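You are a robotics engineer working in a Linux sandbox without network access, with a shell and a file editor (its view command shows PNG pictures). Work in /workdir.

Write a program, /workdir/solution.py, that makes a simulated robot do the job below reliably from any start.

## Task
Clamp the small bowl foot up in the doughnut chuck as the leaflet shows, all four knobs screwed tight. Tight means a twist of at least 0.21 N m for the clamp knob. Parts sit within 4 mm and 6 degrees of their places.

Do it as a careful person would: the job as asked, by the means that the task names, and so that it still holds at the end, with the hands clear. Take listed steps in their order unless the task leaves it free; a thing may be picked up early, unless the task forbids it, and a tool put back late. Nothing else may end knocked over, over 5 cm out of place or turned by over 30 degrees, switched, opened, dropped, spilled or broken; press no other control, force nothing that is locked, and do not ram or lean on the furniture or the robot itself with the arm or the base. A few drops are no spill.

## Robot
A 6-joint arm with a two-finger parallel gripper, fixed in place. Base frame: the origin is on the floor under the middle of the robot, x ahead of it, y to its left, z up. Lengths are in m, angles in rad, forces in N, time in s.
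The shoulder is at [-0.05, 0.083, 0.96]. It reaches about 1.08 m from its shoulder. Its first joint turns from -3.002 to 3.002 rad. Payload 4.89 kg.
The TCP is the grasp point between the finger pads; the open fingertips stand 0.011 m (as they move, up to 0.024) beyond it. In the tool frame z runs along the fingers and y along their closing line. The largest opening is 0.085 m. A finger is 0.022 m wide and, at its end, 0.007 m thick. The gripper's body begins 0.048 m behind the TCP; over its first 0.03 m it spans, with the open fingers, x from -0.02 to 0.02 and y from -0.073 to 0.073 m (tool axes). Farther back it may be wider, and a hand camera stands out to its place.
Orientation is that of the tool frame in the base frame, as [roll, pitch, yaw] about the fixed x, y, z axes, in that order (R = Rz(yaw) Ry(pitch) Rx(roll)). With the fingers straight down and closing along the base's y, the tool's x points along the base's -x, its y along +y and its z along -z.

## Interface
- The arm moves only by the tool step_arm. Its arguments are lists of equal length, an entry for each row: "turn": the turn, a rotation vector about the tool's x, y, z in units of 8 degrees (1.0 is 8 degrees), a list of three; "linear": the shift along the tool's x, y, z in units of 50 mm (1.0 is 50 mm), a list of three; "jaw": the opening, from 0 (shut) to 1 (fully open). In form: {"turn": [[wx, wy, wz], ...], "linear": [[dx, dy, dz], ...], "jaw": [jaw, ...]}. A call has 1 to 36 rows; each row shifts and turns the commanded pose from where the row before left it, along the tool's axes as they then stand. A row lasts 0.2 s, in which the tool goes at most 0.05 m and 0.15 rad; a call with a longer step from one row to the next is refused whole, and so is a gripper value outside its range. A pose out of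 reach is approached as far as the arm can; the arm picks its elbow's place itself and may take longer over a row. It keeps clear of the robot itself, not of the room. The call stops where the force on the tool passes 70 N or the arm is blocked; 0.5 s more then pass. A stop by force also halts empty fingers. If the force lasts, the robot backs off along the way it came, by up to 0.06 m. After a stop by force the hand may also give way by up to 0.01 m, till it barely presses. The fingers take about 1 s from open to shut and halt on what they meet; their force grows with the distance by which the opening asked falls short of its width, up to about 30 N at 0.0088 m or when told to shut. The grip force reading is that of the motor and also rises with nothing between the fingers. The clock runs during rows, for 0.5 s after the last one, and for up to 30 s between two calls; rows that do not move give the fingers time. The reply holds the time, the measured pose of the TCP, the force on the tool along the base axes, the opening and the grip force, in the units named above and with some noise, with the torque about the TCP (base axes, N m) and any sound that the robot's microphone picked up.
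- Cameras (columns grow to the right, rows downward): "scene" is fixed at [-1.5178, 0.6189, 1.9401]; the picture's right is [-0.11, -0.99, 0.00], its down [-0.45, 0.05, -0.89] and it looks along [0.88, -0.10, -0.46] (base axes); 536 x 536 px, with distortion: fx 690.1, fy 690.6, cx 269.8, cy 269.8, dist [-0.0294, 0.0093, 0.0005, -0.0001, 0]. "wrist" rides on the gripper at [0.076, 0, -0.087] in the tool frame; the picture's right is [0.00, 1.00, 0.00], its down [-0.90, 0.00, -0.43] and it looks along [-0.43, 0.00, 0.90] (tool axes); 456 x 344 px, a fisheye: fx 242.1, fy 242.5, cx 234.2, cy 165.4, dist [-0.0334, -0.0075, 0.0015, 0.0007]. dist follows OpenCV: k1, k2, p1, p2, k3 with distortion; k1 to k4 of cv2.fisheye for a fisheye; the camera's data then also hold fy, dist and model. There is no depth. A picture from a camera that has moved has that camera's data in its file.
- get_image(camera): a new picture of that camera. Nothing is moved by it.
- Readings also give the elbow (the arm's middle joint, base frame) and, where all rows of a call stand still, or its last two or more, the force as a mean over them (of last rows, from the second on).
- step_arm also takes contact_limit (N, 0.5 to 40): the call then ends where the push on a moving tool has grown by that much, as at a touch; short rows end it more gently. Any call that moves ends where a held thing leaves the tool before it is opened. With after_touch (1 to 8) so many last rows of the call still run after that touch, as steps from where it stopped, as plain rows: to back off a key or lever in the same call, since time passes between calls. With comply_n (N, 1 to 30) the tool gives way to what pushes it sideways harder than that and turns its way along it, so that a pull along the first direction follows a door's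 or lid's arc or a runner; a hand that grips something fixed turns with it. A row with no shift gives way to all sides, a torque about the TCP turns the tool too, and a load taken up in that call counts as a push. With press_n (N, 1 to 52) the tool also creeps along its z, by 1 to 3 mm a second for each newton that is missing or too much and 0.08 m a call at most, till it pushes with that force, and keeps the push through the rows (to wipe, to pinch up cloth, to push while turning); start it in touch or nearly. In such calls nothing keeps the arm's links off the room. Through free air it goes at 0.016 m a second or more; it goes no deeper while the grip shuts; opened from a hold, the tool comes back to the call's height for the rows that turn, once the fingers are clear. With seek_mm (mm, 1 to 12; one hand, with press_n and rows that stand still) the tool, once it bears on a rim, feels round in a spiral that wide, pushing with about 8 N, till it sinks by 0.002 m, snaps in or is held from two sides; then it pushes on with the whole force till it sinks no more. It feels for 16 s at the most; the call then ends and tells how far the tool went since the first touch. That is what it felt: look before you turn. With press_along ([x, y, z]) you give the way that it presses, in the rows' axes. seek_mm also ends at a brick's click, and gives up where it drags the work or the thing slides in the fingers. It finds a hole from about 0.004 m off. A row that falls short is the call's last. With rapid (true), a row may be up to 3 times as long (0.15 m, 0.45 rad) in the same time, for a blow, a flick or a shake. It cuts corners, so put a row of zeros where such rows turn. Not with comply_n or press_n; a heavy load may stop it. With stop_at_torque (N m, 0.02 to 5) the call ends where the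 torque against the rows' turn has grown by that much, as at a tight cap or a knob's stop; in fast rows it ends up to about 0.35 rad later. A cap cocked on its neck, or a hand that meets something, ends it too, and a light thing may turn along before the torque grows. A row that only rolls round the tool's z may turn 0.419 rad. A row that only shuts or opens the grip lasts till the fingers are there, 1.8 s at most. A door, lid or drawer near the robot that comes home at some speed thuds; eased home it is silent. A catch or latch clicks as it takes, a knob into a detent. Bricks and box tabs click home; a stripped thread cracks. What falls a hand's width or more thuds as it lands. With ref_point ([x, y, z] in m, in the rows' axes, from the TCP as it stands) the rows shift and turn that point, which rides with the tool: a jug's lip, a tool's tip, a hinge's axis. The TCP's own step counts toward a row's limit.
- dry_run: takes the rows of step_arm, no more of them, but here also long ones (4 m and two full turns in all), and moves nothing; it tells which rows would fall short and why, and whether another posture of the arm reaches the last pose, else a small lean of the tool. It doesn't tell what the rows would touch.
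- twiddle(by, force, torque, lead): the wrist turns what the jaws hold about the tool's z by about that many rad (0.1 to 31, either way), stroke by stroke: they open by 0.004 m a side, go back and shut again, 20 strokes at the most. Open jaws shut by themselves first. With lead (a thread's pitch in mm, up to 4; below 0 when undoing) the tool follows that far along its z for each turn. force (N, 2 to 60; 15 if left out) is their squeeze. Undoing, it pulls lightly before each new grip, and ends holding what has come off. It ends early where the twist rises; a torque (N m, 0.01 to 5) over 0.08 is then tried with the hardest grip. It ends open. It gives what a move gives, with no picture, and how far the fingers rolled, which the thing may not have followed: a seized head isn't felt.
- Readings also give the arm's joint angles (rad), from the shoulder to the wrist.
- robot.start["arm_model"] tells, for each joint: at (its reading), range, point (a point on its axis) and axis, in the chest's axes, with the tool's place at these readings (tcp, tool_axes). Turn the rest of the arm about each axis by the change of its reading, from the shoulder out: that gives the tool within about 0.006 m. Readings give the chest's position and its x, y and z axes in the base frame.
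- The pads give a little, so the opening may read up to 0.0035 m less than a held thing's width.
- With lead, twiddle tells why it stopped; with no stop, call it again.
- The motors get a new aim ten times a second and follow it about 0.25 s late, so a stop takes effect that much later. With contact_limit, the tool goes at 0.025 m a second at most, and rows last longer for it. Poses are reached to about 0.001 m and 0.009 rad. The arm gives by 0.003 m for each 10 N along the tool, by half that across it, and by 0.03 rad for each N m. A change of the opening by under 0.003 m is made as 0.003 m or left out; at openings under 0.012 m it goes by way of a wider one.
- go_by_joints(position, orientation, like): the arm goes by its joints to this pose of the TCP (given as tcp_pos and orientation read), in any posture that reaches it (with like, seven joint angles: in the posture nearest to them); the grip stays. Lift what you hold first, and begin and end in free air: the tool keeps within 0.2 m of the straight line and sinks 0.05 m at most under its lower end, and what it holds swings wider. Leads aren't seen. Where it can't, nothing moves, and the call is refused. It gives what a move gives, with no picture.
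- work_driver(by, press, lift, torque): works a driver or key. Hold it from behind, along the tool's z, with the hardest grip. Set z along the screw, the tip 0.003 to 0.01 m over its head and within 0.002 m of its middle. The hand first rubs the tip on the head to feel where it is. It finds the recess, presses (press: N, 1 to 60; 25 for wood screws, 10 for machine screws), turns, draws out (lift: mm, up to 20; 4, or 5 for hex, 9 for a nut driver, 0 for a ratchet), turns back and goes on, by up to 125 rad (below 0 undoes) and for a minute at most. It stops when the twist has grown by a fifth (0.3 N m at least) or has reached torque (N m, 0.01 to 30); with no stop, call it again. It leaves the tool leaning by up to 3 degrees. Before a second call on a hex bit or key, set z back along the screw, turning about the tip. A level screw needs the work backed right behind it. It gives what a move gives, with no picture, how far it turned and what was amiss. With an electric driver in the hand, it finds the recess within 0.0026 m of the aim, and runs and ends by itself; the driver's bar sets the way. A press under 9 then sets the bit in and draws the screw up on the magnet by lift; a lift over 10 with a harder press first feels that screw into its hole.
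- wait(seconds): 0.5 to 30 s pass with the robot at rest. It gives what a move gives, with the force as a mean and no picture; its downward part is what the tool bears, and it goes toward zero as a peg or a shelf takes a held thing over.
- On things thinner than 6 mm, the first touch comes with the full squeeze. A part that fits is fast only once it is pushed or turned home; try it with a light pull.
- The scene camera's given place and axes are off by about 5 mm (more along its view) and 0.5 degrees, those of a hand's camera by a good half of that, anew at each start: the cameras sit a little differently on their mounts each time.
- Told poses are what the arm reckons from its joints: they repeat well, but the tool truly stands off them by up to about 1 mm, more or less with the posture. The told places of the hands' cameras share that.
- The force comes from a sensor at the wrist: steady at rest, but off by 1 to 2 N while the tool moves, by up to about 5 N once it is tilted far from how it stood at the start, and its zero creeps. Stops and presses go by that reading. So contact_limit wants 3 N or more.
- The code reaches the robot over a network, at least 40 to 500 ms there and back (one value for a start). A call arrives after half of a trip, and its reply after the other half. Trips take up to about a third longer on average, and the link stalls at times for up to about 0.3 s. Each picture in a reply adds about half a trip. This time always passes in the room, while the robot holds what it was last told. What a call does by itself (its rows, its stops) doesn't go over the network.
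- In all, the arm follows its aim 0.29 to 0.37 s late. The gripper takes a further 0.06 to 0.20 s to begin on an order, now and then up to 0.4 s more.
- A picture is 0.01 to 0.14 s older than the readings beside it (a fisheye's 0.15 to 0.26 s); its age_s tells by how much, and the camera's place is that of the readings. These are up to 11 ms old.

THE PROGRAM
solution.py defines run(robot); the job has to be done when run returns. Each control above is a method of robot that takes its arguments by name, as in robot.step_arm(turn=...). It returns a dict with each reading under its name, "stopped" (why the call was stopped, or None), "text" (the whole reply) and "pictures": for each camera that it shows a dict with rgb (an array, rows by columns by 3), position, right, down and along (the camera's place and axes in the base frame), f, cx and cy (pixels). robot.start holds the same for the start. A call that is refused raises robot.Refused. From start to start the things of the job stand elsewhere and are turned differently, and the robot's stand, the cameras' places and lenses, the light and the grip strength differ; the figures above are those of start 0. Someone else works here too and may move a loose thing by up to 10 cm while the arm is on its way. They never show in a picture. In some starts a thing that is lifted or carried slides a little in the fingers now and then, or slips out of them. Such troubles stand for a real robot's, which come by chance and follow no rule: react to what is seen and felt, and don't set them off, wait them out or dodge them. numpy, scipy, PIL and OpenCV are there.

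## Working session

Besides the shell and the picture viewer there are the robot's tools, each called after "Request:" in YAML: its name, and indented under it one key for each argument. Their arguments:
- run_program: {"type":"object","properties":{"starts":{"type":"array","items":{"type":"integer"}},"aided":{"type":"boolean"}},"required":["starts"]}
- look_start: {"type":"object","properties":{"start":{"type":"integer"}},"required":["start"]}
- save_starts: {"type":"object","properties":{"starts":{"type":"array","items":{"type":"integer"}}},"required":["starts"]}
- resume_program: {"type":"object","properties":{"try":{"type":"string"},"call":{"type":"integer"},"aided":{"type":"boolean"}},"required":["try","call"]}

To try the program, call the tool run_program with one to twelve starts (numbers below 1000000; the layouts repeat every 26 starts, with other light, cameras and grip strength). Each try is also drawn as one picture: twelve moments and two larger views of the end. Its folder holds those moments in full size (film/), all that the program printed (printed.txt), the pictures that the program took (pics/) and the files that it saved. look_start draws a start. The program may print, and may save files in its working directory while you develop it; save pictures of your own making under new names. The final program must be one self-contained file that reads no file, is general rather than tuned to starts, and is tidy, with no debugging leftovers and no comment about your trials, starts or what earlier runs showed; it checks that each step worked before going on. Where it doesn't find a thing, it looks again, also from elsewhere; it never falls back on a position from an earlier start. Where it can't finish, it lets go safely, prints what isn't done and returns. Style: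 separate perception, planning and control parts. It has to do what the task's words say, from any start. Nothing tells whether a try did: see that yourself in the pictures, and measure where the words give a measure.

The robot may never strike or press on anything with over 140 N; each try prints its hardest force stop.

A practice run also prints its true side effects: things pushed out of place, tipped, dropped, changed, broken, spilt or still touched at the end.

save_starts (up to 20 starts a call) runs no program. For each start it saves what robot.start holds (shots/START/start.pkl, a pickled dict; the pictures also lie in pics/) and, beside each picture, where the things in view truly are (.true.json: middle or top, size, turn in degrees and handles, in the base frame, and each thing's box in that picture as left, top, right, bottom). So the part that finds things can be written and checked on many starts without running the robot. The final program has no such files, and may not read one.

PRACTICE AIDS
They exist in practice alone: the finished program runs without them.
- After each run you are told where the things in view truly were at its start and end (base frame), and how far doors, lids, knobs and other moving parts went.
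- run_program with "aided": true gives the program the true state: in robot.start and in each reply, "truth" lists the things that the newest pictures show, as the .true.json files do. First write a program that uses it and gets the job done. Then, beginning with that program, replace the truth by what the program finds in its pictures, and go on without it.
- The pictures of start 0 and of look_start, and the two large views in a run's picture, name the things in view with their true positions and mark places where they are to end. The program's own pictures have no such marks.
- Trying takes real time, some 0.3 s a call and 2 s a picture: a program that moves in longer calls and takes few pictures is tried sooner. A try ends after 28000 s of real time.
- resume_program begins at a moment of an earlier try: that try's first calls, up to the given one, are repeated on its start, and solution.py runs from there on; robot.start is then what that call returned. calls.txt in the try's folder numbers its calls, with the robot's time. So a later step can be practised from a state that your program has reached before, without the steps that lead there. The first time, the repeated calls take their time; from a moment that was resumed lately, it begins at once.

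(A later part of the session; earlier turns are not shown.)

```bash
cd /workdir && cat src/05_dims.py src/32_space.py src/18_fallen.py; cat dev/replay.py dev/hook.py dev/c8.py
```

```text
# ------------------------------------------------------------------- the parts

# Tints of the materials (see `tint`), as differences from the bench's green.
WOOD = np.array([0.232, -0.225, 0.3])
PALE_WOOD = np.array([0.195, -0.188, 0.2])
RUBBER = np.array([-0.24, 0.37, -0.17])
CORK = np.array([0.36, -0.34, 0.19])
CHERRY = np.array([0.49, -0.31, -0.15])
RED = np.array([1.0, 0.06, -0.5])
PAPER = np.array([0.10, 0.055, 0.35])
STEEL = np.array([0.1, 0.06, 0.3])

# The chuck's frame lies in the middle of its disc's top, with a stud on its x axis.
CHUCK_Z, CHUCK_RADIUS, CHUCK_THICKNESS = BENCH_Z + 0.056, 0.096, 0.018
STUDS = 0.079 * heading(np.arange(4) * np.pi / 2)
STUD_RADIUS, STUD_HEIGHT, PIN_HEIGHT = 0.004, 0.084, 0.015


@dataclass(frozen=True, eq=False)
class Kind:
    """A turned part; its frame lies in the middle of its underside."""
    name: str
    material: np.ndarray
    profile: tuple
    bore: float = 0.0

    @property
    def radius(self):
        return max(radius for radius, _ in self.profile)

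    @property
    def height(self):
        return self.profile[-1][1]


BLOCK = Kind("centring block", PALE_WOOD,
             ((0.048, 0), (0.048, 0.014), (0.036, 0.028), (0.016, 0.028), (0.016, 0.040)))
PAD = Kind("rim pad", RUBBER, ((0.068, 0), (0.068, 0.008)), bore=0.049)
BOWL = Kind("bowl", CHERRY, ((0.0554, 0), (0.0554, 0.012), (0.053, 0.024), (0.0487, 0.035), (0.0415, 0.046),
                             (0.022, 0.046), (0.022, 0.060)))
COLLAR = Kind("cork collar", CORK, ((0.044, 0), (0.044, 0.008)), bore=0.023)
SLEEVE = Kind("stop sleeve", STEEL, ((0.0094, 0), (0.0094, 0.062)), bore=0.0045)
RING = Kind("clamp ring", WOOD, ((0.092, 0), (0.092, 0.012)), bore=0.034)
KNOB = Kind("clamp knob", RED, ((0.011, 0), (0.011, 0.006), (0.0153, 0.007), (0.0153, 0.018)), bore=0.0036)
RING_HOLE, KNOB_MOUTH = 0.005, 0.0044
THREAD, LEAD = 0.008, 0.00125   # how far a knob is screwed down, and by how much in one turn
DISC = Kind("chuck", WOOD, ((CHUCK_RADIUS, 0), (CHUCK_RADIUS, CHUCK_THICKNESS)))
STUD = Kind("stud", STEEL, ((STUD_RADIUS, 0), (STUD_RADIUS, STUD_HEIGHT)))

# The leaflet's order, and for each part the places of its underside in the chuck's frame.
SEATS = {BLOCK: [0 * UP], PAD: [0 * UP], BOWL: [0.008 * UP], COLLAR: [0.054 * UP], SLEEVE: list(STUDS),
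         RING: [0.062 * UP], KNOB: list(STUDS + 0.074 * UP)}
PARTS = tuple(SEATS)
FLAT, SYMMETRIC = (PAD, COLLAR, RING), (PAD, COLLAR, RING, SLEEVE)


@dataclass(eq=False)
class Thing:
    kind: Kind
    frame: Pose

    @property
    def middle(self):
        return self.frame.to_base(UP * self.kind.height / 2)

    @property
    def tilt(self):
        return angle_between(self.frame.R[:, 2], UP)

    @property
    def on_its_side(self):
        return self.kind in (SLEEVE, KNOB) and abs(np.cos(self.tilt)) < 0.7

    @property
    def stands_on_bench(self):
        return self.tilt < 0.001 and abs(self.frame.p[2] - BENCH_Z) < 0.0005

    def overlaps(self, other):
        """Whether another of its kind could not be where it is said to be, as this one is in the way."""
        x, y, z = (other.middle - self.middle) @ self.frame.R
        return np.hypot(x, y) < 1.7 * self.kind.radius and abs(z) < max(1.5 * self.kind.radius, 0.8 * self.kind.height)

    def flipped(self):
        """The same body, taken to stand on its other end."""
        return Thing(self.kind, self.frame @ Pose(UP * self.kind.height, np.diag([1.0, -1.0, -1.0])))

    def resting(self):
        """Its stable poses on the bench at about this place."""
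        kind, place, yaw = self.kind, at_height(self.middle, BENCH_Z), bearing(self.frame.R[:, 2])
        upright = Thing(kind, standing(place))
        spins = {KNOB: np.arange(8) * np.pi / 4, SLEEVE: (0, 0.3, -0.3)}.get(kind, ())
        lying = [along(kind, place + UP * kind.radius, heading(yaw + spin)) for spin in spins]
        return [upright] + [upright.flipped()] * (kind not in SYMMETRIC) + lying

    def surface(self, faces=True):
        """Points about 10 mm apart on the part's flank, and on the faces of a flat one."""
        profile = np.array(self.kind.profile)
        if faces and self.kind in FLAT:
            profile = np.array([(self.kind.bore, 0), *profile, (self.kind.bore, self.kind.height)])
        steps = np.r_[0, np.cumsum(np.linalg.norm(np.diff(profile, axis=0), axis=1))]
        marks = np.union1d(steps, np.arange(0, steps[-1], 0.012))
        rings = zip(np.interp(marks, steps, profile[:, 0]), np.interp(marks, steps, profile[:, 1]))
        return self.frame.to_base(np.concatenate([circle(radius, height, max(8, int(radius * 700)))[0]
                                                  for radius, height in rings]))


def frames_along(axes):
    """Rotation matrices whose z lies along these directions."""
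    side = unit(np.cross(axes, [0.31, 0.95, 0.02]))
    return np.stack([side, np.cross(axes, side), axes], -1)


def along(kind, middle, axis):
    return Thing(kind, Pose(middle - axis * kind.height / 2, frames_along(axis)))


@lru_cache
def hand_points(gap):
    """Points on the hand in the tool frame, the margin to keep round each, and which lie behind the pads."""
    points = [circle(0.039, -back, 20)[0] for back in (0.1, 0.117, 0.134, 0.15)]
    plug = np.array([(-0.053, -0.018, -0.115), (-0.02, 0.018, -0.083)])
    for low, high in [*hand_boxes(gap), plug]:
        spacing = 0.008 if high[2] > -0.01 else 0.016
        marks = [np.linspace(a, b, int(np.ceil((b - a) / spacing - 0.01)) + 1) for a, b in zip(low, high)]
        box = np.array(list(product(*marks)))
        points.append(box[np.any((box == low) | (box == high), axis=1)])
    points = np.concatenate(points)
    behind = points[:, 2] < finger_reach(gap) - 0.037
    camera = np.array([[0.08, 0, -0.097], [0.055, 0, -0.122]])
    return np.concatenate([points, camera]), np.r_[behind * 0.002, 0.02, 0.022], np.r_[behind, True, True]


def cylinders_of(thing, margin):
    """Rows of (middle, axis, radius, half height, bore) that cover a part."""
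    rows, kind = [], thing.kind
    for (below, low), (above, high) in zip(kind.profile, kind.profile[1:]):
        cuts = np.linspace(0, 1, int(abs(above - below) / 0.005) + 2) if high > low else []
        for first, last in zip(cuts, cuts[1:]):
            radius = max(below + first * (above - below), below + last * (above - below))
            middle = thing.frame.to_base(UP * (low + (first + last) / 2 * (high - low)))
            bore = kind.bore - margin if kind.bore > 0.01 else -1.0
            half = (last - first) * (high - low) / 2
            rows.append([*middle, *thing.frame.R[:, 2], radius + margin, half + margin, bore])
    return rows


def post(foot, radius, height):
    return [*(foot + UP * height / 2), *UP, radius, height / 2, -1.0]


def cylinder_distance(points, cylinders):
    middles, axes, (radius, half, bore) = cylinders[:, :3], cylinders[:, 3:6], cylinders[:, 6:].T
    along = points @ axes.T - np.sum(middles * axes, 1)
    square = np.sum(points ** 2, 1)[:, None] - 2 * points @ middles.T + np.sum(middles ** 2, 1)
    out = np.sqrt(np.maximum(square - along ** 2, 0))
    out, along = np.maximum(out - radius, bore - out), np.abs(along) - half
    return np.min(np.hypot(np.maximum(out, 0), np.maximum(along, 0)) + np.minimum(np.maximum(out, along), 0), axis=1)


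class Space:
    """What the arm has to keep clear of."""

    CARD_HEIGHT, CARD_LEAN = 0.31, np.radians(22)

    def __init__(self, kinematics, bench, chuck, seated=(), loose=(), clutter=()):
        self.kinematics, self.bench = kinematics, bench
        rows = [post(chuck.p - UP * (CHUCK_THICKNESS + 0.001), CHUCK_RADIUS + 0.001, CHUCK_THICKNESS + 0.001),
                post(at_height(chuck.p, BENCH_Z), 0.045, CHUCK_Z - BENCH_Z), post(chuck.p, 0.005, PIN_HEIGHT)]
        rows += [post(foot, STUD_RADIUS + 0.001, STUD_HEIGHT) for foot in chuck.to_base(STUDS)]
        rows += [row for thing in seated for row in cylinders_of(thing, 0.0005)]
        rows += [row for thing in loose for row in cylinders_of(thing, 0.002)]
        self.cylinders = np.array(rows + [post(*piece) for piece in clutter])

    def distance(self, points):
        """From each point to the nearest obstacle, the bench top aside."""
        x, y, z = self.bench.frame.to_tool(points).T
        (_, right), (back, left) = self.bench.low, self.bench.high
        distances = [cylinder_distance(points, self.cylinders), back - x, y - right, left + 0.1 - y]
        for foot, right, left in self.bench.cards:
            face = (foot - x) * np.cos(self.CARD_LEAN) + z * np.sin(self.CARD_LEAN)
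            beyond = np.stack([face, np.maximum(right - y, y - left), z - self.CARD_HEIGHT])
            distances.append(np.linalg.norm(np.maximum(beyond, 0), axis=0) + np.minimum(beyond.max(0), 0) - 0.003)
        return np.min(distances, 0)

    def room(self, pose, gap, load=None, target=None):
        """Least clearance of arm, hand and load (points in the tool frame); negative where the pose is out of reach.

        `target` (cylinders) is a part that only the finger pads may come near.
        """
        balls = self.kinematics.balls(pose)
        if balls is None:
            return -0.01
        points, margins, behind = hand_points(round(gap, 3))
        points = pose.to_base(points)
        room = np.inf if target is None else np.min(cylinder_distance(points[behind], target) - margins[behind]) + 0.006
        points, margins = np.concatenate([points, balls[0]]), np.r_[margins, balls[1]]
        above = np.min(points[:, 2] - margins) - BENCH_Z
        if above < 0.0005:
            return above - 0.003
        if load is not None:
            room = min(room, self.distance(pose.to_base(load)).min())
        return min(room, np.min(self.distance(points) - margins))

    def least_room(self, poses, gap, enough, **options):
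        """Least room over some poses; it stops counting once that is under `enough`."""
        room = np.inf
        for pose in poses:
            room = min(room, self.room(pose, gap, **options))
            if room < enough:
                break
        return room

    def route(self, start, end, gap, load=None):
        """Corners of a clear way from one pose to another, level above the loose parts."""
        if end.near(start, 0.012, 0.1):
            return [start, end]
        hanging = np.concatenate([hand_points(round(gap, 3))[0], np.zeros((0, 3)) if load is None else load])
        lowest = BENCH_Z + 0.085 - min(np.min(hanging @ pose.R[2]) for pose in (start, end))
        level = max(start.p[2], end.p[2], lowest)
        ends = [(pose, self.room(pose, gap, load)) for pose in (start, end)]

        def over(pose, rise, pull):
            """Above a pose, drawn toward the chuck's front by parts of the way (across, along), or hanging plumb."""
            place = self.bench.frame.to_tool(pose.p)
            place[:2] += np.multiply(pull[:2], [-0.08, 0.05] - place[:2])
            place = at_height(self.bench.frame.to_base(place), level + rise)
            return Pose.hand(place, pose.yaw) if pull[2] else Pose(place, pose.R)

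        def clear(pose, margin):
            eased = [room - 0.002 + 4 * margin * np.linalg.norm(pose.p - near.p) for near, room in ends]
            return self.room(pose, gap, load) > min(margin, *eased)

        def way_by(rise, first, last, steep):
            """Straight up by the part `steep` of the rise, across, and down likewise; with what speaks against it."""
            up, down = (pose.shifted(UP * steep * (level + rise - pose.p[2])) for pose in (start, end))
            way = [start, up, over(start, rise, first), over(end, rise, last), down, end]
            length = np.linalg.norm(np.diff([pose.p for pose in way], axis=0), axis=1).sum()
            return length - 0.4 * steep + 0.15 * (first[2] + last[2]), way

        rises = (0, 0.013, 0.04, 0.09, 0.16)
        pulls = ((0, 0, False), (0.3, 0.3, False), (0.6, 0, False), (0.6, 0.6, False), (0, 0, True), (1, 1, True))
        ways = sorted((way_by(*choice) for choice in product(rises, pulls, pulls, (1, 0.6, 0.3, 0))),
                      key=lambda way: way[0])
        for margin, (_, way) in product((0.02, 0.006, 0.001), ways):
            if all(clear(pose, margin) for pose in self.kinematics.through(way, 0.02)):
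                return way
        raise Trouble("no clear way for the arm")


def signs_of(kind, view, scene):
    """For each pixel, from 1 down to -1: how much it speaks for a part of this kind that the scene does not know of."""
    shade = tint(cv2.GaussianBlur(view.rgb, (0, 0), 0.8)) - scene.finder.bench
    due = np.where(scene.bench.room_at(view.on_level(BENCH_Z))[..., None] > 0, 0.0, PAPER[:2])
    for thing in sorted(scene.things(), key=lambda thing: thing.middle[2]):
        material = kind.material if thing.kind.material is None else thing.kind.material
        due[ndimage.binary_dilation(view.cover(thing), iterations=3 if material is kind.material else 1)] = material[:2]
    contrast = np.sum((due - kind.material[:2]) ** 2, -1)
    nearer = np.sum((shade[..., :2] - due) ** 2 - (shade[..., :2] - kind.material[:2]) ** 2, -1)
    signs = np.clip(2 * nearer / (contrast + 0.001), -1, 1) * (contrast > 0.001)
    alike = scene.finder.looks_like(kind, shade + scene.finder.bench)
    return (np.minimum(signs, 5 * alike - 1) * view.usable).astype(np.float32)


@dataclass
class Lead:
    """A patch in a view that may be an unknown part of this kind; `point` is a guess on its line of sight."""
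    kind: Kind
    view: View
    point: np.ndarray

    def passes(self, points):
        return np.linalg.norm(np.cross(points - self.point, unit(self.point - self.view.place)), axis=-1)


def leads(kind, view, scene):
    """The leads in a view, the largest first."""
    points = view.on_level(BENCH_Z + 0.01)
    on_chuck = ~in_sight(points, view.place, view.screens)
    stack_top = max(middle[2] for middle, _ in view.screens)
    points[on_chuck] = view.on_level(max(CHUCK_Z + 0.04, stack_top + 0.005))[on_chuck]
    area = (np.linalg.norm(points - view.place, axis=-1) / view.focal[0]) ** 2
    mask = (signs_of(kind, view, scene) > 0.3) & scene.in_work_area(points, 0.005) & (area < 0.0025 ** 2)
    labels, count = ndimage.label(ndimage.binary_opening(mask, np.ones((3, 3))))
    sizes = ndimage.sum_labels(area, labels, np.arange(1, count + 1))
    least = 0.15 * kind.radius * max(kind.radius, kind.height)
    middles = [np.argwhere(labels == 1 + index).mean(0).astype(int)
               for index in np.argsort(-sizes) if sizes[index] > least]
    return [Lead(kind, view, points[row, column]) for row, column in middles]


class Traces:
    """The space round a lead, valued by how much several views speak for an unknown part in it."""

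    CELL = 0.003

    def __init__(self, lead, views, scene):
        self.lead, self.kind, self.views, self.scene = lead, lead.kind, views, scene
        self.random, radius = np.random.default_rng(0), lead.kind.radius
        rise = np.arange(0, 0.15 + radius, self.CELL)[:, None]
        self.cells = Grid(lead.point, radius + 0.08, radius + 0.08, self.CELL).points(BENCH_Z)[:, :, None] + rise * UP
        seen = [view.sample(self.cells)[1] for view in views]
        signs = [look_up(signs_of(self.kind, view, scene), view.project(self.cells)) for view in views]
        self.values = np.sum(np.multiply(signs, seen), 0) / np.maximum(np.sum(seen, 0), 3)
        # A leaflet leans back, and its drawings are no parts.
        self.values[scene.bench.room_at(self.cells - 0.4 * rise * scene.bench.frame.R[:, 0]) < -0.003] = -1
        self.shape = 0.92 * self.random.permutation(along(self.kind, 0 * UP, UP).surface(faces=False))[:80]

    def fill(self, middles, axes):
        """Mean value on the surface of parts in these poses."""
        points = middles[..., None, :] + self.shape @ np.swapaxes(frames_along(axes), -1, -2)
        index = np.moveaxis(points - self.cells[0, 0, 0], -1, 0) / self.CELL
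        return ndimage.map_coordinates(self.values, index, order=1, cval=-1).mean(-1)

    def likely_poses(self):
        """Distinct poses that fill well, the best first: a random search from many directions of the axis."""
        kind, random, size = self.kind, self.random, (80, 150)
        smooth = ndimage.gaussian_filter(self.values, 1) - 2 * (self.lead.passes(self.cells) > kind.radius + 0.015)
        seeds = self.cells[smooth >= smooth.max() - 0.2]
        axes = np.repeat(unit(random.normal(size=(size[0], 1, 3))), size[1], axis=1)
        axes[:8] = UP
        middles = random.choice(seeds, size)
        middles -= np.einsum("...ij,...j", frames_along(axes), random.choice(self.shape, size))
        for spread in np.geomspace(1, 0.12, 8):
            best = np.arange(size[0]), self.fill(middles, axes).argmax(1)
            noise = random.normal(size=(2, *size, 3)) * spread * (np.arange(size[1]) > 0)[:, None]
            middles = middles[best][:, None] + noise[0] * (0.003 + 0.1 * kind.radius)
            axes = unit(axes[best][:, None] + noise[1] * (0.2 if kind in SYMMETRIC else 0.05))
        things = []
        for group in np.argsort(-self.fill(middles[:, 0], axes[:, 0])):
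            middle, axis = middles[group, 0], axes[group, 0]
            axis = -axis if kind in SYMMETRIC and axis[2] < 0 else axis
            if all(angle_between(axis, known.frame.R[:, 2]) > 0.4 or np.linalg.norm(middle - known.middle) > 0.015
                   for known in things):
                things.append(along(kind, middle, axis))
        return things[:4 if kind in SYMMETRIC else 30]

    def best_fit(self, things, ways):
        """The best of the fits from these poses, and its worth; one that does not fill is worth nothing."""
        spans = (14, 10, 7, 4, 2) if self.kind in FLAT else (7, 4, 2, 2)
        matches = [self.scene.finder.fit(self.views, thing, ways, spans) for thing in things]
        fills = [self.fill(match.thing.middle, match.thing.frame.R[:, 2]) for match in matches]
        worths = [match.hits * (fill + 0.5) * (fill > 0 and fill + match.share > 0.65)
                  for match, fill in zip(matches, fills)]
        return matches[np.argmax(worths)], max(worths)

    def part(self):
        """The match for the part, in whatever pose it lies; None if the lead was a false one."""
        things, free = self.likely_poses(), twists(np.eye(3), (0.01,) * 3, (0.2,) * 3)
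        rough = self.best_fit(things, free)[0].thing
        match, worth = self.best_fit([rough], free)
        if things[0].surface()[:, 2].min() < BENCH_Z + 0.01:
            level = twists(np.eye(3), (0.01, 0.01, 0), (0, 0, 0.2))
            resting = self.best_fit(things[0].resting() + rough.resting(), level)
            if resting[1] > (0.85 if self.kind.radius > 0.02 else 0.65) * worth:
                match, worth = resting
        return match if worth else None
exec(open('/workdir/dev/common.py').read())
def pics(run,mount):
    out=[]
    for f in sorted(glob.glob('/workdir/runs/%s/pics/*_wrist.png'%run))[1:]:
        p=json.load(open(f[:-4]+'.json')); p['rgb']=cv2.imread(f)[...,::-1].copy()
        C=Rotation.from_matrix(np.array([p['right'],p['down'],p['along']]).T).as_matrix()
        a=np.arctan2(0.43,0.9); T=np.array([[0,1,0],[-np.cos(a),0,-np.sin(a)],[-np.sin(a),0,np.cos(a)]]).T
        R=C@T.T; tool=Pose(np.array(p['position'])-R@CAMERA,R)
        out.append((p,tool))
    return out
def survey(run):
    mount=np.zeros(6); P=pics(run,mount); V=[View(p,mount,t,OPEN) for p,t in P[:7]]
    first,views=V[0],V[1:]; green=bench_tint(first); middle=spot_chuck(first,green)[0]; yaw=bench_facing(first,green,middle)
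    chuck=measure_chuck(views[:5],middle,green); bench=measure_bench([first,*views[::2],views[-1]],green,chuck.p,yaw)
    S=Scene(PartFinder(green),bench,chuck)
    for v in views: v.screens=S.screens()
    S.update(views); S.note_clutter(views); return S,V,P
def cached(run):
    c=pickle.load(open('/workdir/dev/sv/%s.pkl'%run,'rb')); B=c['bench']; P=pics(run,None)
    S=Scene(PartFinder(c['green']),Bench(Pose(B[0],B[1]),*B[2:]),Pose(*c['chuck'])); S.loose=[Thing(PARTS[t[0]],Pose(t[1],t[2])) for t in c['loose']]
    V=[View(p,c['mount'],t,OPEN) for p,t in P[:7]]
    for v in V: v.screens=S.screens()
    return S,V,P
if __name__=='__main__':
  for run in sys.argv[1:]:
    S,V,P=survey(run); B=S.bench
    print(run,'yaw %.1f'%np.degrees(B.yaw),B.low,B.high,np.round(B.cards,3).tolist())
    print('  clutter',[(np.round(B.frame.to_tool(c[0])[:2],3).tolist(),round(c[1],3),round(c[2],3)) for c in S.clutter])
    print('  sleeves',[np.round(B.frame.to_tool(t.middle)[:2],3).tolist() for t in S.loose_of(SLEEVE)])


import pickle, sys, time
np.set_printoptions(precision=4, suppress=True, linewidth=250)
_run, _LOG, _SHOTS, _S = run, [], [], {}
_WORD = {BLOCK: 'block', PAD: 'pad', BOWL: 'bowl', COLLAR: 'collar', SLEEVE: 'stop sleeve', RING: 'clamp ring', KNOB: 'clamp knob'}
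def _log(*a): _LOG.append('%3d %6.1f ' % (_S['n'], _S['t']) + ' '.join(str(x) for x in a))
def _pk(t): return (PARTS.index(t.kind), t.frame.p, t.frame.R)
class _R:
    def __init__(s, r): s.r, s.start, s.Refused = r, r.start, r.Refused
    def __getattr__(s, name):
        def f(**k):
            rep = getattr(s.r, name)(**k); _S['n'] += 1; _S['t'] = rep.get('time_s', _S['t']); _S['rep'] = rep
            if name != 'get_image':
                o = {a: b for a, b in k.items() if a not in ('turn', 'linear', 'jaw', 'press_along')}
                _log('  ', name[:4], len(k.get('jaw', [])), o or '', np.array(rep['tcp_pos']), 'gap %.4f' % rep['finger_gap'], 'F', np.round(rep['ft_force'], 1), (rep['stopped'] or '')[8:75],
                     ('M %s ' % rep['moment'] + ' '.join(rep['text'].split('elbow')[-1][28:260].split())) if name == 'twiddle' or 'seek_mm' in k else '', rep.get('sound', ''), rep.get('sounds', ''))
            return rep
        return f
def _truth(kind, p):
    T = [t for t in _S.get('truth') or [] if _WORD[kind] in t['name']]
    if not T: return ''
    t = min(T, key=lambda t: np.linalg.norm(p - t['centre']))
    return 'fit-true %s tilt %s yaw %s' % (np.round((p - t['centre']) * 1000, 1), t['tilt'], t['yaw'])
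def _wrap(cls, name, after=None, before=None):
    f = getattr(cls, name)
    def g(s, *a, **k):
        if before: before(s, *a)
        r = f(s, *a, **k)
        if after: after(s, r, *a)
        return r
    setattr(cls, name, g)
def _shot(s, v):
    rep = _S['rep']; _S['truth'] = rep.get('truth'); pic = dict(rep['pictures']['wrist']); pic['rgb'] = cv2.imencode('.png', pic['rgb'])[1]
    fr = sys._getframe(2); tag = [f.f_code.co_name for f in (fr, fr.f_back, fr.f_back.f_back) if f.f_code.co_name not in ('look', 'look_from')][0]
    j = _S['job']
    _SHOTS.append(dict(n=_S['n'], tag=tag, pic=pic, p=s.pose.p, R=s.pose.R, gap=s.gap, truth=rep.get('truth'), load=j.load and _pk(j.load),
                       seated=j.scene and [_pk(t) for t in j.scene.seated], loose=j.scene and [_pk(t) for t in j.scene.loose]))
    _log('LOOK', len(_SHOTS) - 1, tag)
_wrap(Arm, 'look', _shot)
def _m(m): return 'hits %d share %.2f tilt %.1f yaw %.1f %s' % (m.hits, m.share, np.degrees(m.thing.tilt), np.degrees(bearing(m.thing.frame.R[:, 0])), _truth(m.thing.kind, m.thing.middle))
_wrap(PartFinder, 'fit_held', lambda s, m, v, load, sl: _log('HELD', load.kind.name, 'moved', np.round((v.tool.to_tool(m.thing.middle) - load.middle) * 1000, 1), _m(m)))
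_wrap(PartFinder, 'fit_free', lambda s, m, v, t: _log('SEATED', t.kind.name, 'off', np.round((m.thing.middle - t.middle) * 1000, 1), _m(m)))
_wrap(Job, 'take', before=lambda s, p: _log('TAKE', p.thing.kind.name, np.round(s.scene.bench.frame.to_tool(p.thing.middle), 3), 'tilt %.0f lean %.0f yaw %.0f seats %s cost %.4f' % (np.degrees(p.thing.tilt), np.degrees(p.lean), np.degrees(wrap(p.grip.yaw - s.scene.bench.yaw)), p.seats_it, p.cost)))
_wrap(Planner, 'adjusted', lambda s, r, p: _log('ADJ', r and np.round((r.grip.p - p.grip.p) * 1000, 1), _truth(p.thing.kind, p.thing.middle)))
_wrap(Job, 'lower', lambda s, r, g, e: _log('LOWER', r, '%.1f mm' % (1000 * s.height_over(g))))
_wrap(Job, 'survey', lambda s, r: _log('SURVEY', s.scene.chuck.p, s.arm.mount, 'missing', [k.name for k in s.scene.missing()]))
_wrap(Scene, 'examine', before=lambda s, l, v: _log('LEAD', l.kind.name, np.round(s.bench.frame.to_tool(l.point), 3), len(v)))
_wrap(Traces, 'part', lambda s, m: _log('TRACES', m and _m(m), m and np.round(s.scene.bench.frame.to_tool(m.thing.middle), 3), m and 'fill %.2f' % s.fill(m.thing.middle, m.thing.frame.R[:, 2])))
_wrap(Job, 'press_collar', lambda s, r, seat: _log('PRESS', r, '%.1f' % (1000 * (s.arm.pose.p[2] - 0.035 - seat[2] - 0.008 - finger_reach(0.056)))))
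_print = print
def print(*a):
    _log('PRINT', *a); _print('[%d]' % _S['n'], *a)
def run(robot):
    _S.update(n=0, t=0); init = Job.__init__
    def init2(s, r): init(s, r); _S['job'] = s
    Job.__init__ = init2; t0 = time.process_time()
    try: _run(_R(robot))
    finally:
        j = _S['job']; sc = j.scene
        _print('calls', _S['n'], 'pics', len(_SHOTS), 'cpu %.0f' % (time.process_time() - t0))
        open('log.txt', 'w').write('\n'.join(_LOG) + '\n')
        pickle.dump(dict(shots=_SHOTS, mount=j.arm.mount, model={k: robot.start[k] for k in ('arm_model', 'chest position')},
                         scene=sc and dict(green=sc.finder.bench, chuck=(sc.chuck.p, sc.chuck.R), bench=(sc.bench.frame.p, sc.bench.frame.R, sc.bench.low, sc.bench.high, sc.bench.cards), clutter=sc.clutter)), open('shots.pkl', 'wb'))
_travel0 = Arm.travel
def _travel(s, *c, **k):
    try: return _travel0(s, *c, **k)
    except Trouble as t:
        if 'fell short' in str(t):
            _log('SHORT', s.pose.p - c[-1].p, turn_vector(c[-1].R.T @ s.pose.R), 'want', c[-1].p, c[-1].R.ravel(), ' '.join(_S['rep']['text'].split()))
            if _S.get('halt'): raise Hopeless('halt')
        raise
Arm.travel = _travel
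exec(open('/workdir/dev/replay.py').read().split("if __name__")[0])
exec(open('/workdir/dev/p1.py').read().split("if __name__")[0].split('\n',1)[1])
import os
runs=sorted((os.path.basename(r)[:-4] for r in glob.glob('/workdir/dev/sv/*.pkl')),key=lambda r:int(r.split('start')[1])%26); runs=[r for r in runs if int(r.split('start')[1])%26 in (11,12,16,18,19,20)][int(sys.argv[1])::2]
for run in runs:
    S,V,P=cached(run); S.note_clutter(V[1:]); lay=int(run.split('start')[1])%26; t0=time.time()
    for t in mk(lay).loose:
        if all(apart(t.middle,q.middle)>0.012 for q in S.loose_of(t.kind)): S.loose.append(t)
    S.thin_clutter([])
    try: log=simulate(S)
    except Trouble as e: log=['TROUBLE',str(e)]
    print('%02d'%lay,run,'%.0fs'%(time.time()-t0),' '.join(log),flush=True)
```

```bash
cd /workdir && cat src/00_head.py src/10_camera.py src/30_kin.py; cat dev/p1.py
```

```text
"""Clamp the small bowl, foot up, in the doughnut chuck.

The leaflet's order: centring block, rim pad, bowl, cork collar, four stop
sleeves, clamp ring, four clamp knobs.

The file has four parts: perception (pictures to places), planning (places to
poses and paths), control (poses to calls of the robot) and the job itself.
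Lengths are in metres, angles in radians, forces in newtons.
"""
from contextlib import suppress
from dataclasses import dataclass, replace
from functools import cached_property, lru_cache
from itertools import product

import cv2
import numpy as np
from scipy import ndimage
from scipy.optimize import least_squares
from scipy.spatial.transform import Rotation

UP = np.array([0.0, 0.0, 1.0])
BENCH_Z = 0.74


class Trouble(Exception):
    """A step did not work; the message says what was seen or felt."""


class Slipped(Trouble):
    """The part that was held is no longer in the fingers."""


class Hopeless(Trouble):
    """Trying again would not help."""


# A fit to a picture that shows too little fails inside numpy or OpenCV; that is a trouble like any other.
TROUBLES = (Trouble, ValueError, IndexError, cv2.error)


def unit(vector):
    return vector / np.maximum(np.linalg.norm(vector, axis=-1, keepdims=True), 1e-12)


def wrap(angle, period=2 * np.pi):
    return (angle + period / 2) % period - period / 2


def heading(angle):
    """Level unit vector (or vectors) at this angle from the base's x."""
    return np.stack([np.cos(angle), np.sin(angle), np.zeros_like(angle)], -1)


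def bearing(vector):
    return np.arctan2(vector[1], vector[0])


def at_height(point, z):
    return np.array([point[0], point[1], z])


def apart(a, b):
    """Level distance between two points."""
    return float(np.hypot(a[0] - b[0], a[1] - b[1]))


def angle_between(a, b):
    return float(np.arctan2(np.linalg.norm(np.cross(a, b)), a @ b))


def turn(rotation_vector):
    return Rotation.from_rotvec(rotation_vector).as_matrix()


def turn_vector(matrix):
    return Rotation.from_matrix(matrix).as_rotvec()


@dataclass
class Pose:
    """Place and axes of the tool in the base frame."""
    p: np.ndarray
    R: np.ndarray

    @staticmethod
    def hand(p, yaw, lean=0.0):
        """Fingers down, camera facing `yaw`; `lean` swings the fingertips that way."""
        down = np.diag([-1.0, 1.0, -1.0])
        return Pose(np.array(p, float), turn(UP * yaw) @ down @ turn([0, -lean, 0]))

    @property
    def yaw(self):
        return bearing(self.R[:, 1]) - np.pi / 2

    def shifted(self, shift):
        return Pose(self.p + shift, self.R)

    def nudged(self, twist):
        """Shifted by twist[:3] and turned about its own origin by twist[3:], both in base axes."""
        return Pose(self.p + twist[:3], turn(twist[3:]) @ self.R)

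    def near(self, other, distance, angle):
        return np.linalg.norm(self.p - other.p) < distance and np.trace(self.R.T @ other.R) > 1 + 2 * np.cos(angle)

    def __matmul__(self, other):
        return Pose(self.to_base(other.p), self.R @ other.R)

    def inverse(self):
        return Pose(-self.p @ self.R, self.R.T)

    def to_base(self, points):
        return self.p + np.asarray(points) @ self.R.T

    def to_tool(self, points):
        return (np.asarray(points) - self.p) @ self.R


def standing(place, yaw=0.0):
    """Frame of a thing that stands level."""
    return Pose(np.array(place, float), turn(UP * yaw))


# ------------------------------------------------------------------ perception

CAMERA, CAMERA_AXIS, OPEN = np.array([0.076, 0.0, -0.087]), np.array([-0.43, 0.0, 0.9]), 0.085


def finger_reach(gap):
    """How far the fingertips stand beyond the TCP; they swing on parallel links."""
    return np.sqrt(0.0572 ** 2 - (gap / 2 - 0.0049) ** 2) - 0.0318


def hand_boxes(gap):
    """The gripper as boxes (low corner, high corner) in the tool frame."""
    tip, half = finger_reach(gap), gap / 2
    boxes = [((-0.020, -0.045, -0.098), (0.020, 0.045, -0.050))]
    for x, y0, y1, z0, z1 in ((0.011, half, half + 0.009, tip - 0.005, tip),
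                              (0.011, half, half + 0.014, tip - 0.039, tip - 0.005),
                              (0.014, half - 0.002, half + 0.031, -0.050, tip - 0.039),
                              (0.020, max(half - 0.012, 0.009), half + 0.012, -0.050, tip - 0.050),
                              (0.011, 0.045, max(0.066, half + 0.031), -0.085, -0.042)):
        boxes += [((-x, y0, z0), (x, y1, z1)), ((-x, -y1, z0), (x, -y0, z1))]
    return np.array(boxes)


def tint(rgb):
    """Log red/green, log blue/green and log green: a colour cast only shifts these."""
    logs = np.log(np.maximum(rgb, 0) + 4.0)
    return np.stack([logs[..., 0] - logs[..., 1], logs[..., 2] - logs[..., 1], logs[..., 1]], -1)


def in_sight(points, eye, screens):
    """Which points are not hidden from the eye by any of these level discs (middle, radius)."""
    to_eye, clear = eye - points, np.ones(points.shape[:-1], bool)
    for middle, radius in screens:
        rise = middle[2] - points[..., 2]
        crossing = points[..., :2] + to_eye[..., :2] * (rise / to_eye[..., 2])[..., None]
        clear &= (rise < 0.002) | (np.sum((crossing - middle[:2]) ** 2, -1) > (radius + 0.002) ** 2)
    return clear


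def look_up(image, spots):
    """An image's values between its pixels; 0 outside it."""
    flat = spots.reshape(-1, 2).astype(np.float32)
    values = cv2.remap(image, np.resize(flat, (len(flat) // 1024 + 1, 1024, 2)), None, cv2.INTER_LINEAR)
    return values.reshape(-1, *image.shape[2:])[:len(flat)].reshape(*spots.shape[:-1], *image.shape[2:])


class View:
    """A picture with its camera.

    `mount` corrects the camera's told place and axes. `screens` are level discs
    (middle, radius) that are known to hide what lies behind them.
    """

    def __init__(self, picture, mount=None, tool=None, gap=None):
        self.rgb, self.screens = picture["rgb"].astype(np.float32), []
        self.mount = np.zeros(6) if mount is None else mount
        self.tool, self.gap = tool, gap
        # Taken from the tool's pose, a hand camera's place agrees best with where the fingers are.
        self.told_place = np.array(picture["position"], float) if tool is None else tool.to_base(CAMERA)
        axes = np.array([picture["right"], picture["down"], picture["along"]], float)
        self.told_axes = Rotation.from_matrix(axes.T).as_matrix()
        self.focal = np.array([picture["f"], picture["fy"]], float)
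        self.centre = np.array([picture["cx"], picture["cy"]], float) - 0.5
        self.dist = np.array(picture["dist"], float)
        self.fisheye = picture["model"] == "fisheye"
        self.usable = self._usable_pixels()

    @property
    def place(self):
        return self.told_place + self.told_axes @ self.mount[:3]

    @property
    def axes(self):
        return self.told_axes @ turn(self.mount[3:])

    def _usable_pixels(self):
        """1 where a pixel shows the room, 0 on the picture's border and on the gripper."""
        height, width = self.rgb.shape[:2]
        usable = np.zeros((height, width), np.float32)
        usable[2:-2, 2:-2] = 1
        if self.tool is None:
            return usable
        spots = np.moveaxis(np.mgrid[0:width:2, 0:height:2], 0, -1) + 0.5
        hidden = np.linalg.norm(spots - self.centre, axis=-1) > self.focal[0]
        eye, rays = self.tool.to_tool(self.place), self.rays(spots) @ self.tool.R + 1e-12
        margin = 0.0015 if self.mount.any() else 0.004
        for low, high in hand_boxes(self.gap):
            near, far = (low - margin - eye) / rays, (high + margin - eye) / rays
            hidden |= np.minimum(near, far).max(-1) < np.maximum(near, far).min(-1)
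        return usable * ~np.kron(hidden.T, np.ones((2, 2), bool))[:height, :width]

    def _bend(self, value):
        """The lens's distortion of an angle (fisheye) or a slope (plain lens)."""
        k = self.dist
        return value * np.polyval([k[3], k[2], k[1], k[0], 1] if self.fisheye else [k[4], k[1], k[0], 1], value ** 2)

    def rays(self, spots):
        flat = (np.asarray(spots, float) - self.centre) / self.focal
        bent = np.maximum(np.linalg.norm(flat, axis=-1, keepdims=True), 1e-9)
        straight = bent
        for _ in range(5):
            straight = straight * bent / self._bend(straight)
        angle = straight if self.fisheye else np.arctan(straight)
        return np.concatenate([flat / bent * np.sin(angle), np.cos(angle)], -1) @ self.axes.T

    def project(self, points):
        local = (np.asarray(points, float) - self.place) @ self.axes
        flat, depth = local[..., :2], local[..., 2:]
        radius = np.maximum(np.linalg.norm(flat, axis=-1, keepdims=True), 1e-12)
        angle = np.arctan2(radius, depth)
        bent = self._bend(np.minimum(angle, 1.6) if self.fisheye else np.tan(np.minimum(angle, 1.1)))
        return flat / radius * bent * self.focal + self.centre

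    def pixels(self, spots):
        """Colours at picture positions, and whether each is a usable one."""
        return look_up(self.rgb, spots), look_up(self.usable, spots) > 0.99

    def on_level(self, z):
        """For each pixel, where its ray comes down to this height (far off if it never does)."""
        rays = self.rays(np.moveaxis(np.indices(self.usable.shape)[::-1], 0, -1))
        return self.place + rays * (z - self.place[2]) / np.minimum(rays[..., 2:], -0.01)

    def cover(self, thing):
        """Mask of the pixels that a thing covers."""
        def rim(radius, height):
            return np.round(self.project(thing.frame.to_base(circle(radius, height, 36)[0]))).astype(np.int32)

        mask, kind = np.zeros(self.usable.shape, np.uint8), thing.kind
        if (thing.middle - self.place) @ self.axes[:, 2] > 0:
            for low, high in zip(kind.profile, kind.profile[1:]):
                cv2.fillConvexPoly(mask, cv2.convexHull(np.concatenate([rim(*low), rim(*high)])), 1)
            if kind in FLAT:
                holes = [cv2.fillPoly(np.zeros_like(mask), [rim(kind.bore, end)], 1) for end in (0, kind.height)]
                mask[(holes[0] & holes[1]) > 0] = 0
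        return mask > 0

    @cached_property
    def well_inside(self):
        return cv2.erode(self.usable, np.ones((25, 25))) > 0

    def shows(self, points, tool=None):
        """From 0 to 1, how well this camera would show points were the tool at `tool`: best near by and from above."""
        motion = self.tool @ (tool or self.tool).inverse()
        eye = motion.to_tool(self.place)
        spots = np.clip(self.project(motion.to_base(points)), 0, np.array(self.usable.shape[::-1]) - 1).astype(int)
        distance = np.linalg.norm(eye - points, axis=-1)
        seen = self.well_inside[spots[:, 1], spots[:, 0]] & (distance < 0.42) & in_sight(points, eye, self.screens)
        return seen * np.interp((eye[2] - points[:, 2]) / distance, (0.3, 0.72), (0, 1))

    def sample(self, points):
        colours, seen = self.pixels(self.project(points))
        return colours, seen & in_sight(points, self.place, self.screens)


class Grid:
    """Level square cells round a point; the first index runs along `yaw`."""

    def __init__(self, middle, half_length, half_width, cell, yaw=0.0):
        self.middle, self.cell = at_height(middle, 0.0), cell
        self.axes = heading(np.array([yaw, yaw + np.pi / 2]))
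        self.half = np.round(np.array([half_length, half_width]) / cell).astype(int)
        self.shape = tuple(2 * self.half + 1)

    def point(self, index, z):
        return self.middle + (np.asarray(index) - self.half) * self.cell @ self.axes + z * UP

    def points(self, z):
        return self.point(np.moveaxis(np.indices(self.shape), 0, -1), z)

    def index(self, points):
        return (np.asarray(points) - self.middle) @ self.axes.T / self.cell + self.half

    def ring_mean(self, values, inner, outer):
        """For each cell, the mean of `values` over a ring round it (a disc for inner <= 0)."""
        size = int(outer / self.cell) + 1
        radius = np.hypot(*np.mgrid[-size:size + 1, -size:size + 1])
        kernel = np.clip(outer / self.cell - radius + 0.5, 0, 1)
        if inner > 0:
            kernel *= np.clip(radius - inner / self.cell + 0.5, 0, 1)
        return cv2.filter2D(values.astype(np.float32), -1, (kernel / kernel.sum()).astype(np.float32),
                            borderType=cv2.BORDER_CONSTANT)


# -------------------------------------------------------------------- planning

class Kinematics:
    """The arm's elbow-up posture for a tool pose, from the arm model that the robot gives."""

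    def __init__(self, start):
        model = start["arm_model"]
        points = np.array(model["point"]) + start["chest position"]
        forward, left = heading(np.array([0, np.pi / 2]) + model["at"][0])
        plane = points @ np.array([forward, UP]).T
        self.shoulder = at_height(points[0], points[1, 2])
        self.upper_arm = np.linalg.norm(plane[3] - plane[1])
        self.forearm = np.linalg.norm(plane[4] - plane[3])
        self.forearm_side, self.wrist_side = (points[[4, 5]] - points[0]) @ left
        hand_axis, wrist_axis = np.array(model["axis"][6]), np.array(model["axis"][5])
        self.wrist_link = abs((points[6] - points[5]) @ wrist_axis)
        self.hand_link = (np.array(model["tcp"]) + start["chest position"] - points[5]) @ hand_axis
        self.elbow_range = (model["range"][3][0] + 0.25, model["range"][3][1] - 0.1)
        self.roll_limit = model["range"][6][1] - 0.06

    def swing(self, pose):
        """Angle of the first joint."""
        out = pose.p - self.hand_link * pose.R[:, 2] - self.shoulder
        return bearing(out) - np.arcsin(min(self.wrist_side / np.hypot(out[0], out[1]), 1.0))

    def balls(self, pose):
        """Centres and radii of balls that cover forearm and wrist; None if out of reach."""
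        hand_axis, swing = pose.R[:, 2], self.swing(pose)
        left = heading(swing + np.pi / 2)
        wrist_axis = np.cross(hand_axis, left)
        if np.linalg.norm(wrist_axis) < 0.35:
            return None
        wrist_axis = unit(wrist_axis)
        roll = np.arctan2(pose.R[:, 1] @ wrist_axis, pose.R[:, 1] @ np.cross(wrist_axis, hand_axis))
        outer = pose.p - self.hand_link * hand_axis
        middle = outer - self.wrist_link * wrist_axis
        inner = middle - (self.wrist_side - self.forearm_side) * left
        root = self.shoulder + self.forearm_side * left
        span = np.linalg.norm(inner - root)
        bend = (span ** 2 - self.upper_arm ** 2 - self.forearm ** 2) / (2 * self.upper_arm * self.forearm)
        if not np.cos(self.elbow_range[1]) < bend < np.cos(self.elbow_range[0]) or abs(roll) > self.roll_limit:
            return None
        along = (span ** 2 + self.upper_arm ** 2 - self.forearm ** 2) / (2 * span)
        line = unit(inner - root)
        elbow = root + along * line + np.sqrt(self.upper_arm ** 2 - along ** 2) * np.cross(line, left)
        # Swung far round, the arm would meet the robot's own mast, and the sooner the higher its elbow stands.
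        if not np.interp(elbow[2] - self.shoulder[2], (0.29, 0.37), (-2.1, -1.88)) < swing < 1.8:
            return None
        centres = [elbow, (elbow + inner) / 2, (elbow + 3 * inner) / 4, inner - 0.02 * left, middle, outer,
                   outer + 0.06 * hand_axis]
        return np.array(centres), np.array([0.08, 0.05, 0.05, 0.055, 0.06, 0.06, 0.048])

    def within_reach(self, pose):
        """The pose, drawn toward the shoulder as far as is needed to reach it with ease."""
        inward = unit(at_height(self.shoulder - pose.p, 0.0))
        for pull in np.arange(0, 0.3, 0.01):
            if self.balls(pose.shifted((pull - 0.02) * inward)):
                return pose.shifted(pull * inward)
        raise Trouble("the arm can't reach where it has to look from")

    def between(self, start, end, step=0.028):
        """Poses from start (left out) straight to end, eased in and out; the hand rolls the way its joint can."""
        swing = self.swing(start)
        first = swing + wrap(start.yaw - swing)
        swing += wrap(self.swing(end) - swing)
        spin = swing + wrap(end.yaw - swing) - first
        tilt = turn_vector((turn(UP * spin) @ start.R).T @ end.R)
        count = int(np.ceil(max(np.linalg.norm(end.p - start.p) / step, (abs(spin) + np.linalg.norm(tilt)) / 0.09, 1)))
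        return [Pose(start.p + part * (end.p - start.p), turn(UP * spin * part) @ start.R @ turn(tilt * part))
                for part in (1 - np.cos(np.arange(1, count + 1) / count * np.pi)) / 2]

    def through(self, corners, step=0.028):
        """Poses from the first of these corners (left out) through the others."""
        return [pose for start, end in zip(corners, corners[1:]) if not end.near(start, 0.0002, 0.001)
                for pose in self.between(start, end, step)]
exec(open('/workdir/dev/common.py').read())
import copy
try: SC=pickle.load(open('/workdir/dev/scenes.pkl','rb'))
except FileNotFoundError:
    SC=[]
    for r in RUNS:
        S=scene_of(loadc(r)); SC.append(dict(b=S.finder.bench,bench=(S.bench.frame.p,S.bench.frame.R,S.bench.low,S.bench.high,S.bench.cards),chuck=(S.chuck.p,S.chuck.R),loose=[(PARTS.index(t.kind),t.frame.p,t.frame.R) for t in S.loose],clutter=S.clutter))
        print(r[-2:],np.round(S.bench.cards,2).tolist(),[(*np.round(S.bench.frame.to_tool(c[0])[:2],2).tolist(),round(c[1],3)) for c in S.clutter if S.bench.frame.to_tool(c[0])[1]<.68])
    pickle.dump(SC,open('/workdir/dev/scenes.pkl','wb'))
def mk(i):
    c=SC[i]; B=c['bench']; S=Scene(PartFinder(c['b']),Bench(Pose(B[0],B[1]),*B[2:]),Pose(*c['chuck'])); S.clutter=c['clutter']
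    S.loose=[Thing(PARTS[k],Pose(p,R)) for k,p,R in c['loose']]; return S
def lean(p): return round(np.degrees(angle_between(p.R[:,2],-UP)))
def simulate(S):
    P=Planner(KIN,S); log=[]; pose=Pose.hand(at_height(S.chuck.p,1.0),S.bench.yaw)
    def do(pk):
        nonlocal pose
        k=pk.thing.kind; P.space().route(pose,pk.hover,pk.width+OPENING); S.loose.remove(pk.thing); held=pk.grip.inverse()@pk.frame
        g=P.best_goal(P.space(),k,held,pk.goals); end=(g@held.inverse()).shifted(UP*P.entry(k,g))
        P.space().route(pk.exits[-1],end,pk.width,Thing(k,held).surface()); pose=end
        (S.seated if pk.seats_it else S.loose).append(Thing(k,g))
        sl=apart(pk.exits[-1].p,pk.grip.p)
        if P.least<0 or lean(pk.grip) or sl>0 or not pk.seats_it: log.append('%s%s%d%s'%(NAMES[k],'' if pk.seats_it else '>',lean(pk.grip),'/s%d'%(sl*1000+.5) if sl>0 else '')+'!'*(P.least<0))
    for _ in range(8):
        pk=P.early_shift()
        if not pk: break
        log.append('early'); do(pk)
    for k in PARTS:
        n=0
        while S.free_seats(k):
            n+=1
            try: pk=P.next_pick(k)
            except Trouble: pk=None
            if not pk or n>9: log.append('STUCK %s %s'%(NAMES[k],[np.round(S.bench.frame.to_tool(t.middle)[:2],3).tolist() for t in S.loose_of(k)])); break
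            do(pk)
    return log
if __name__=='__main__':
  for i in [int(a) for a in sys.argv[1:]] or range(26):
    t0=time.time()
    try: log=simulate(mk(i))
    except Trouble as e: log=['TROUBLE',str(e)]
    print(i,'%.0fs'%(time.time()-t0),' '.join(log),flush=True)
```

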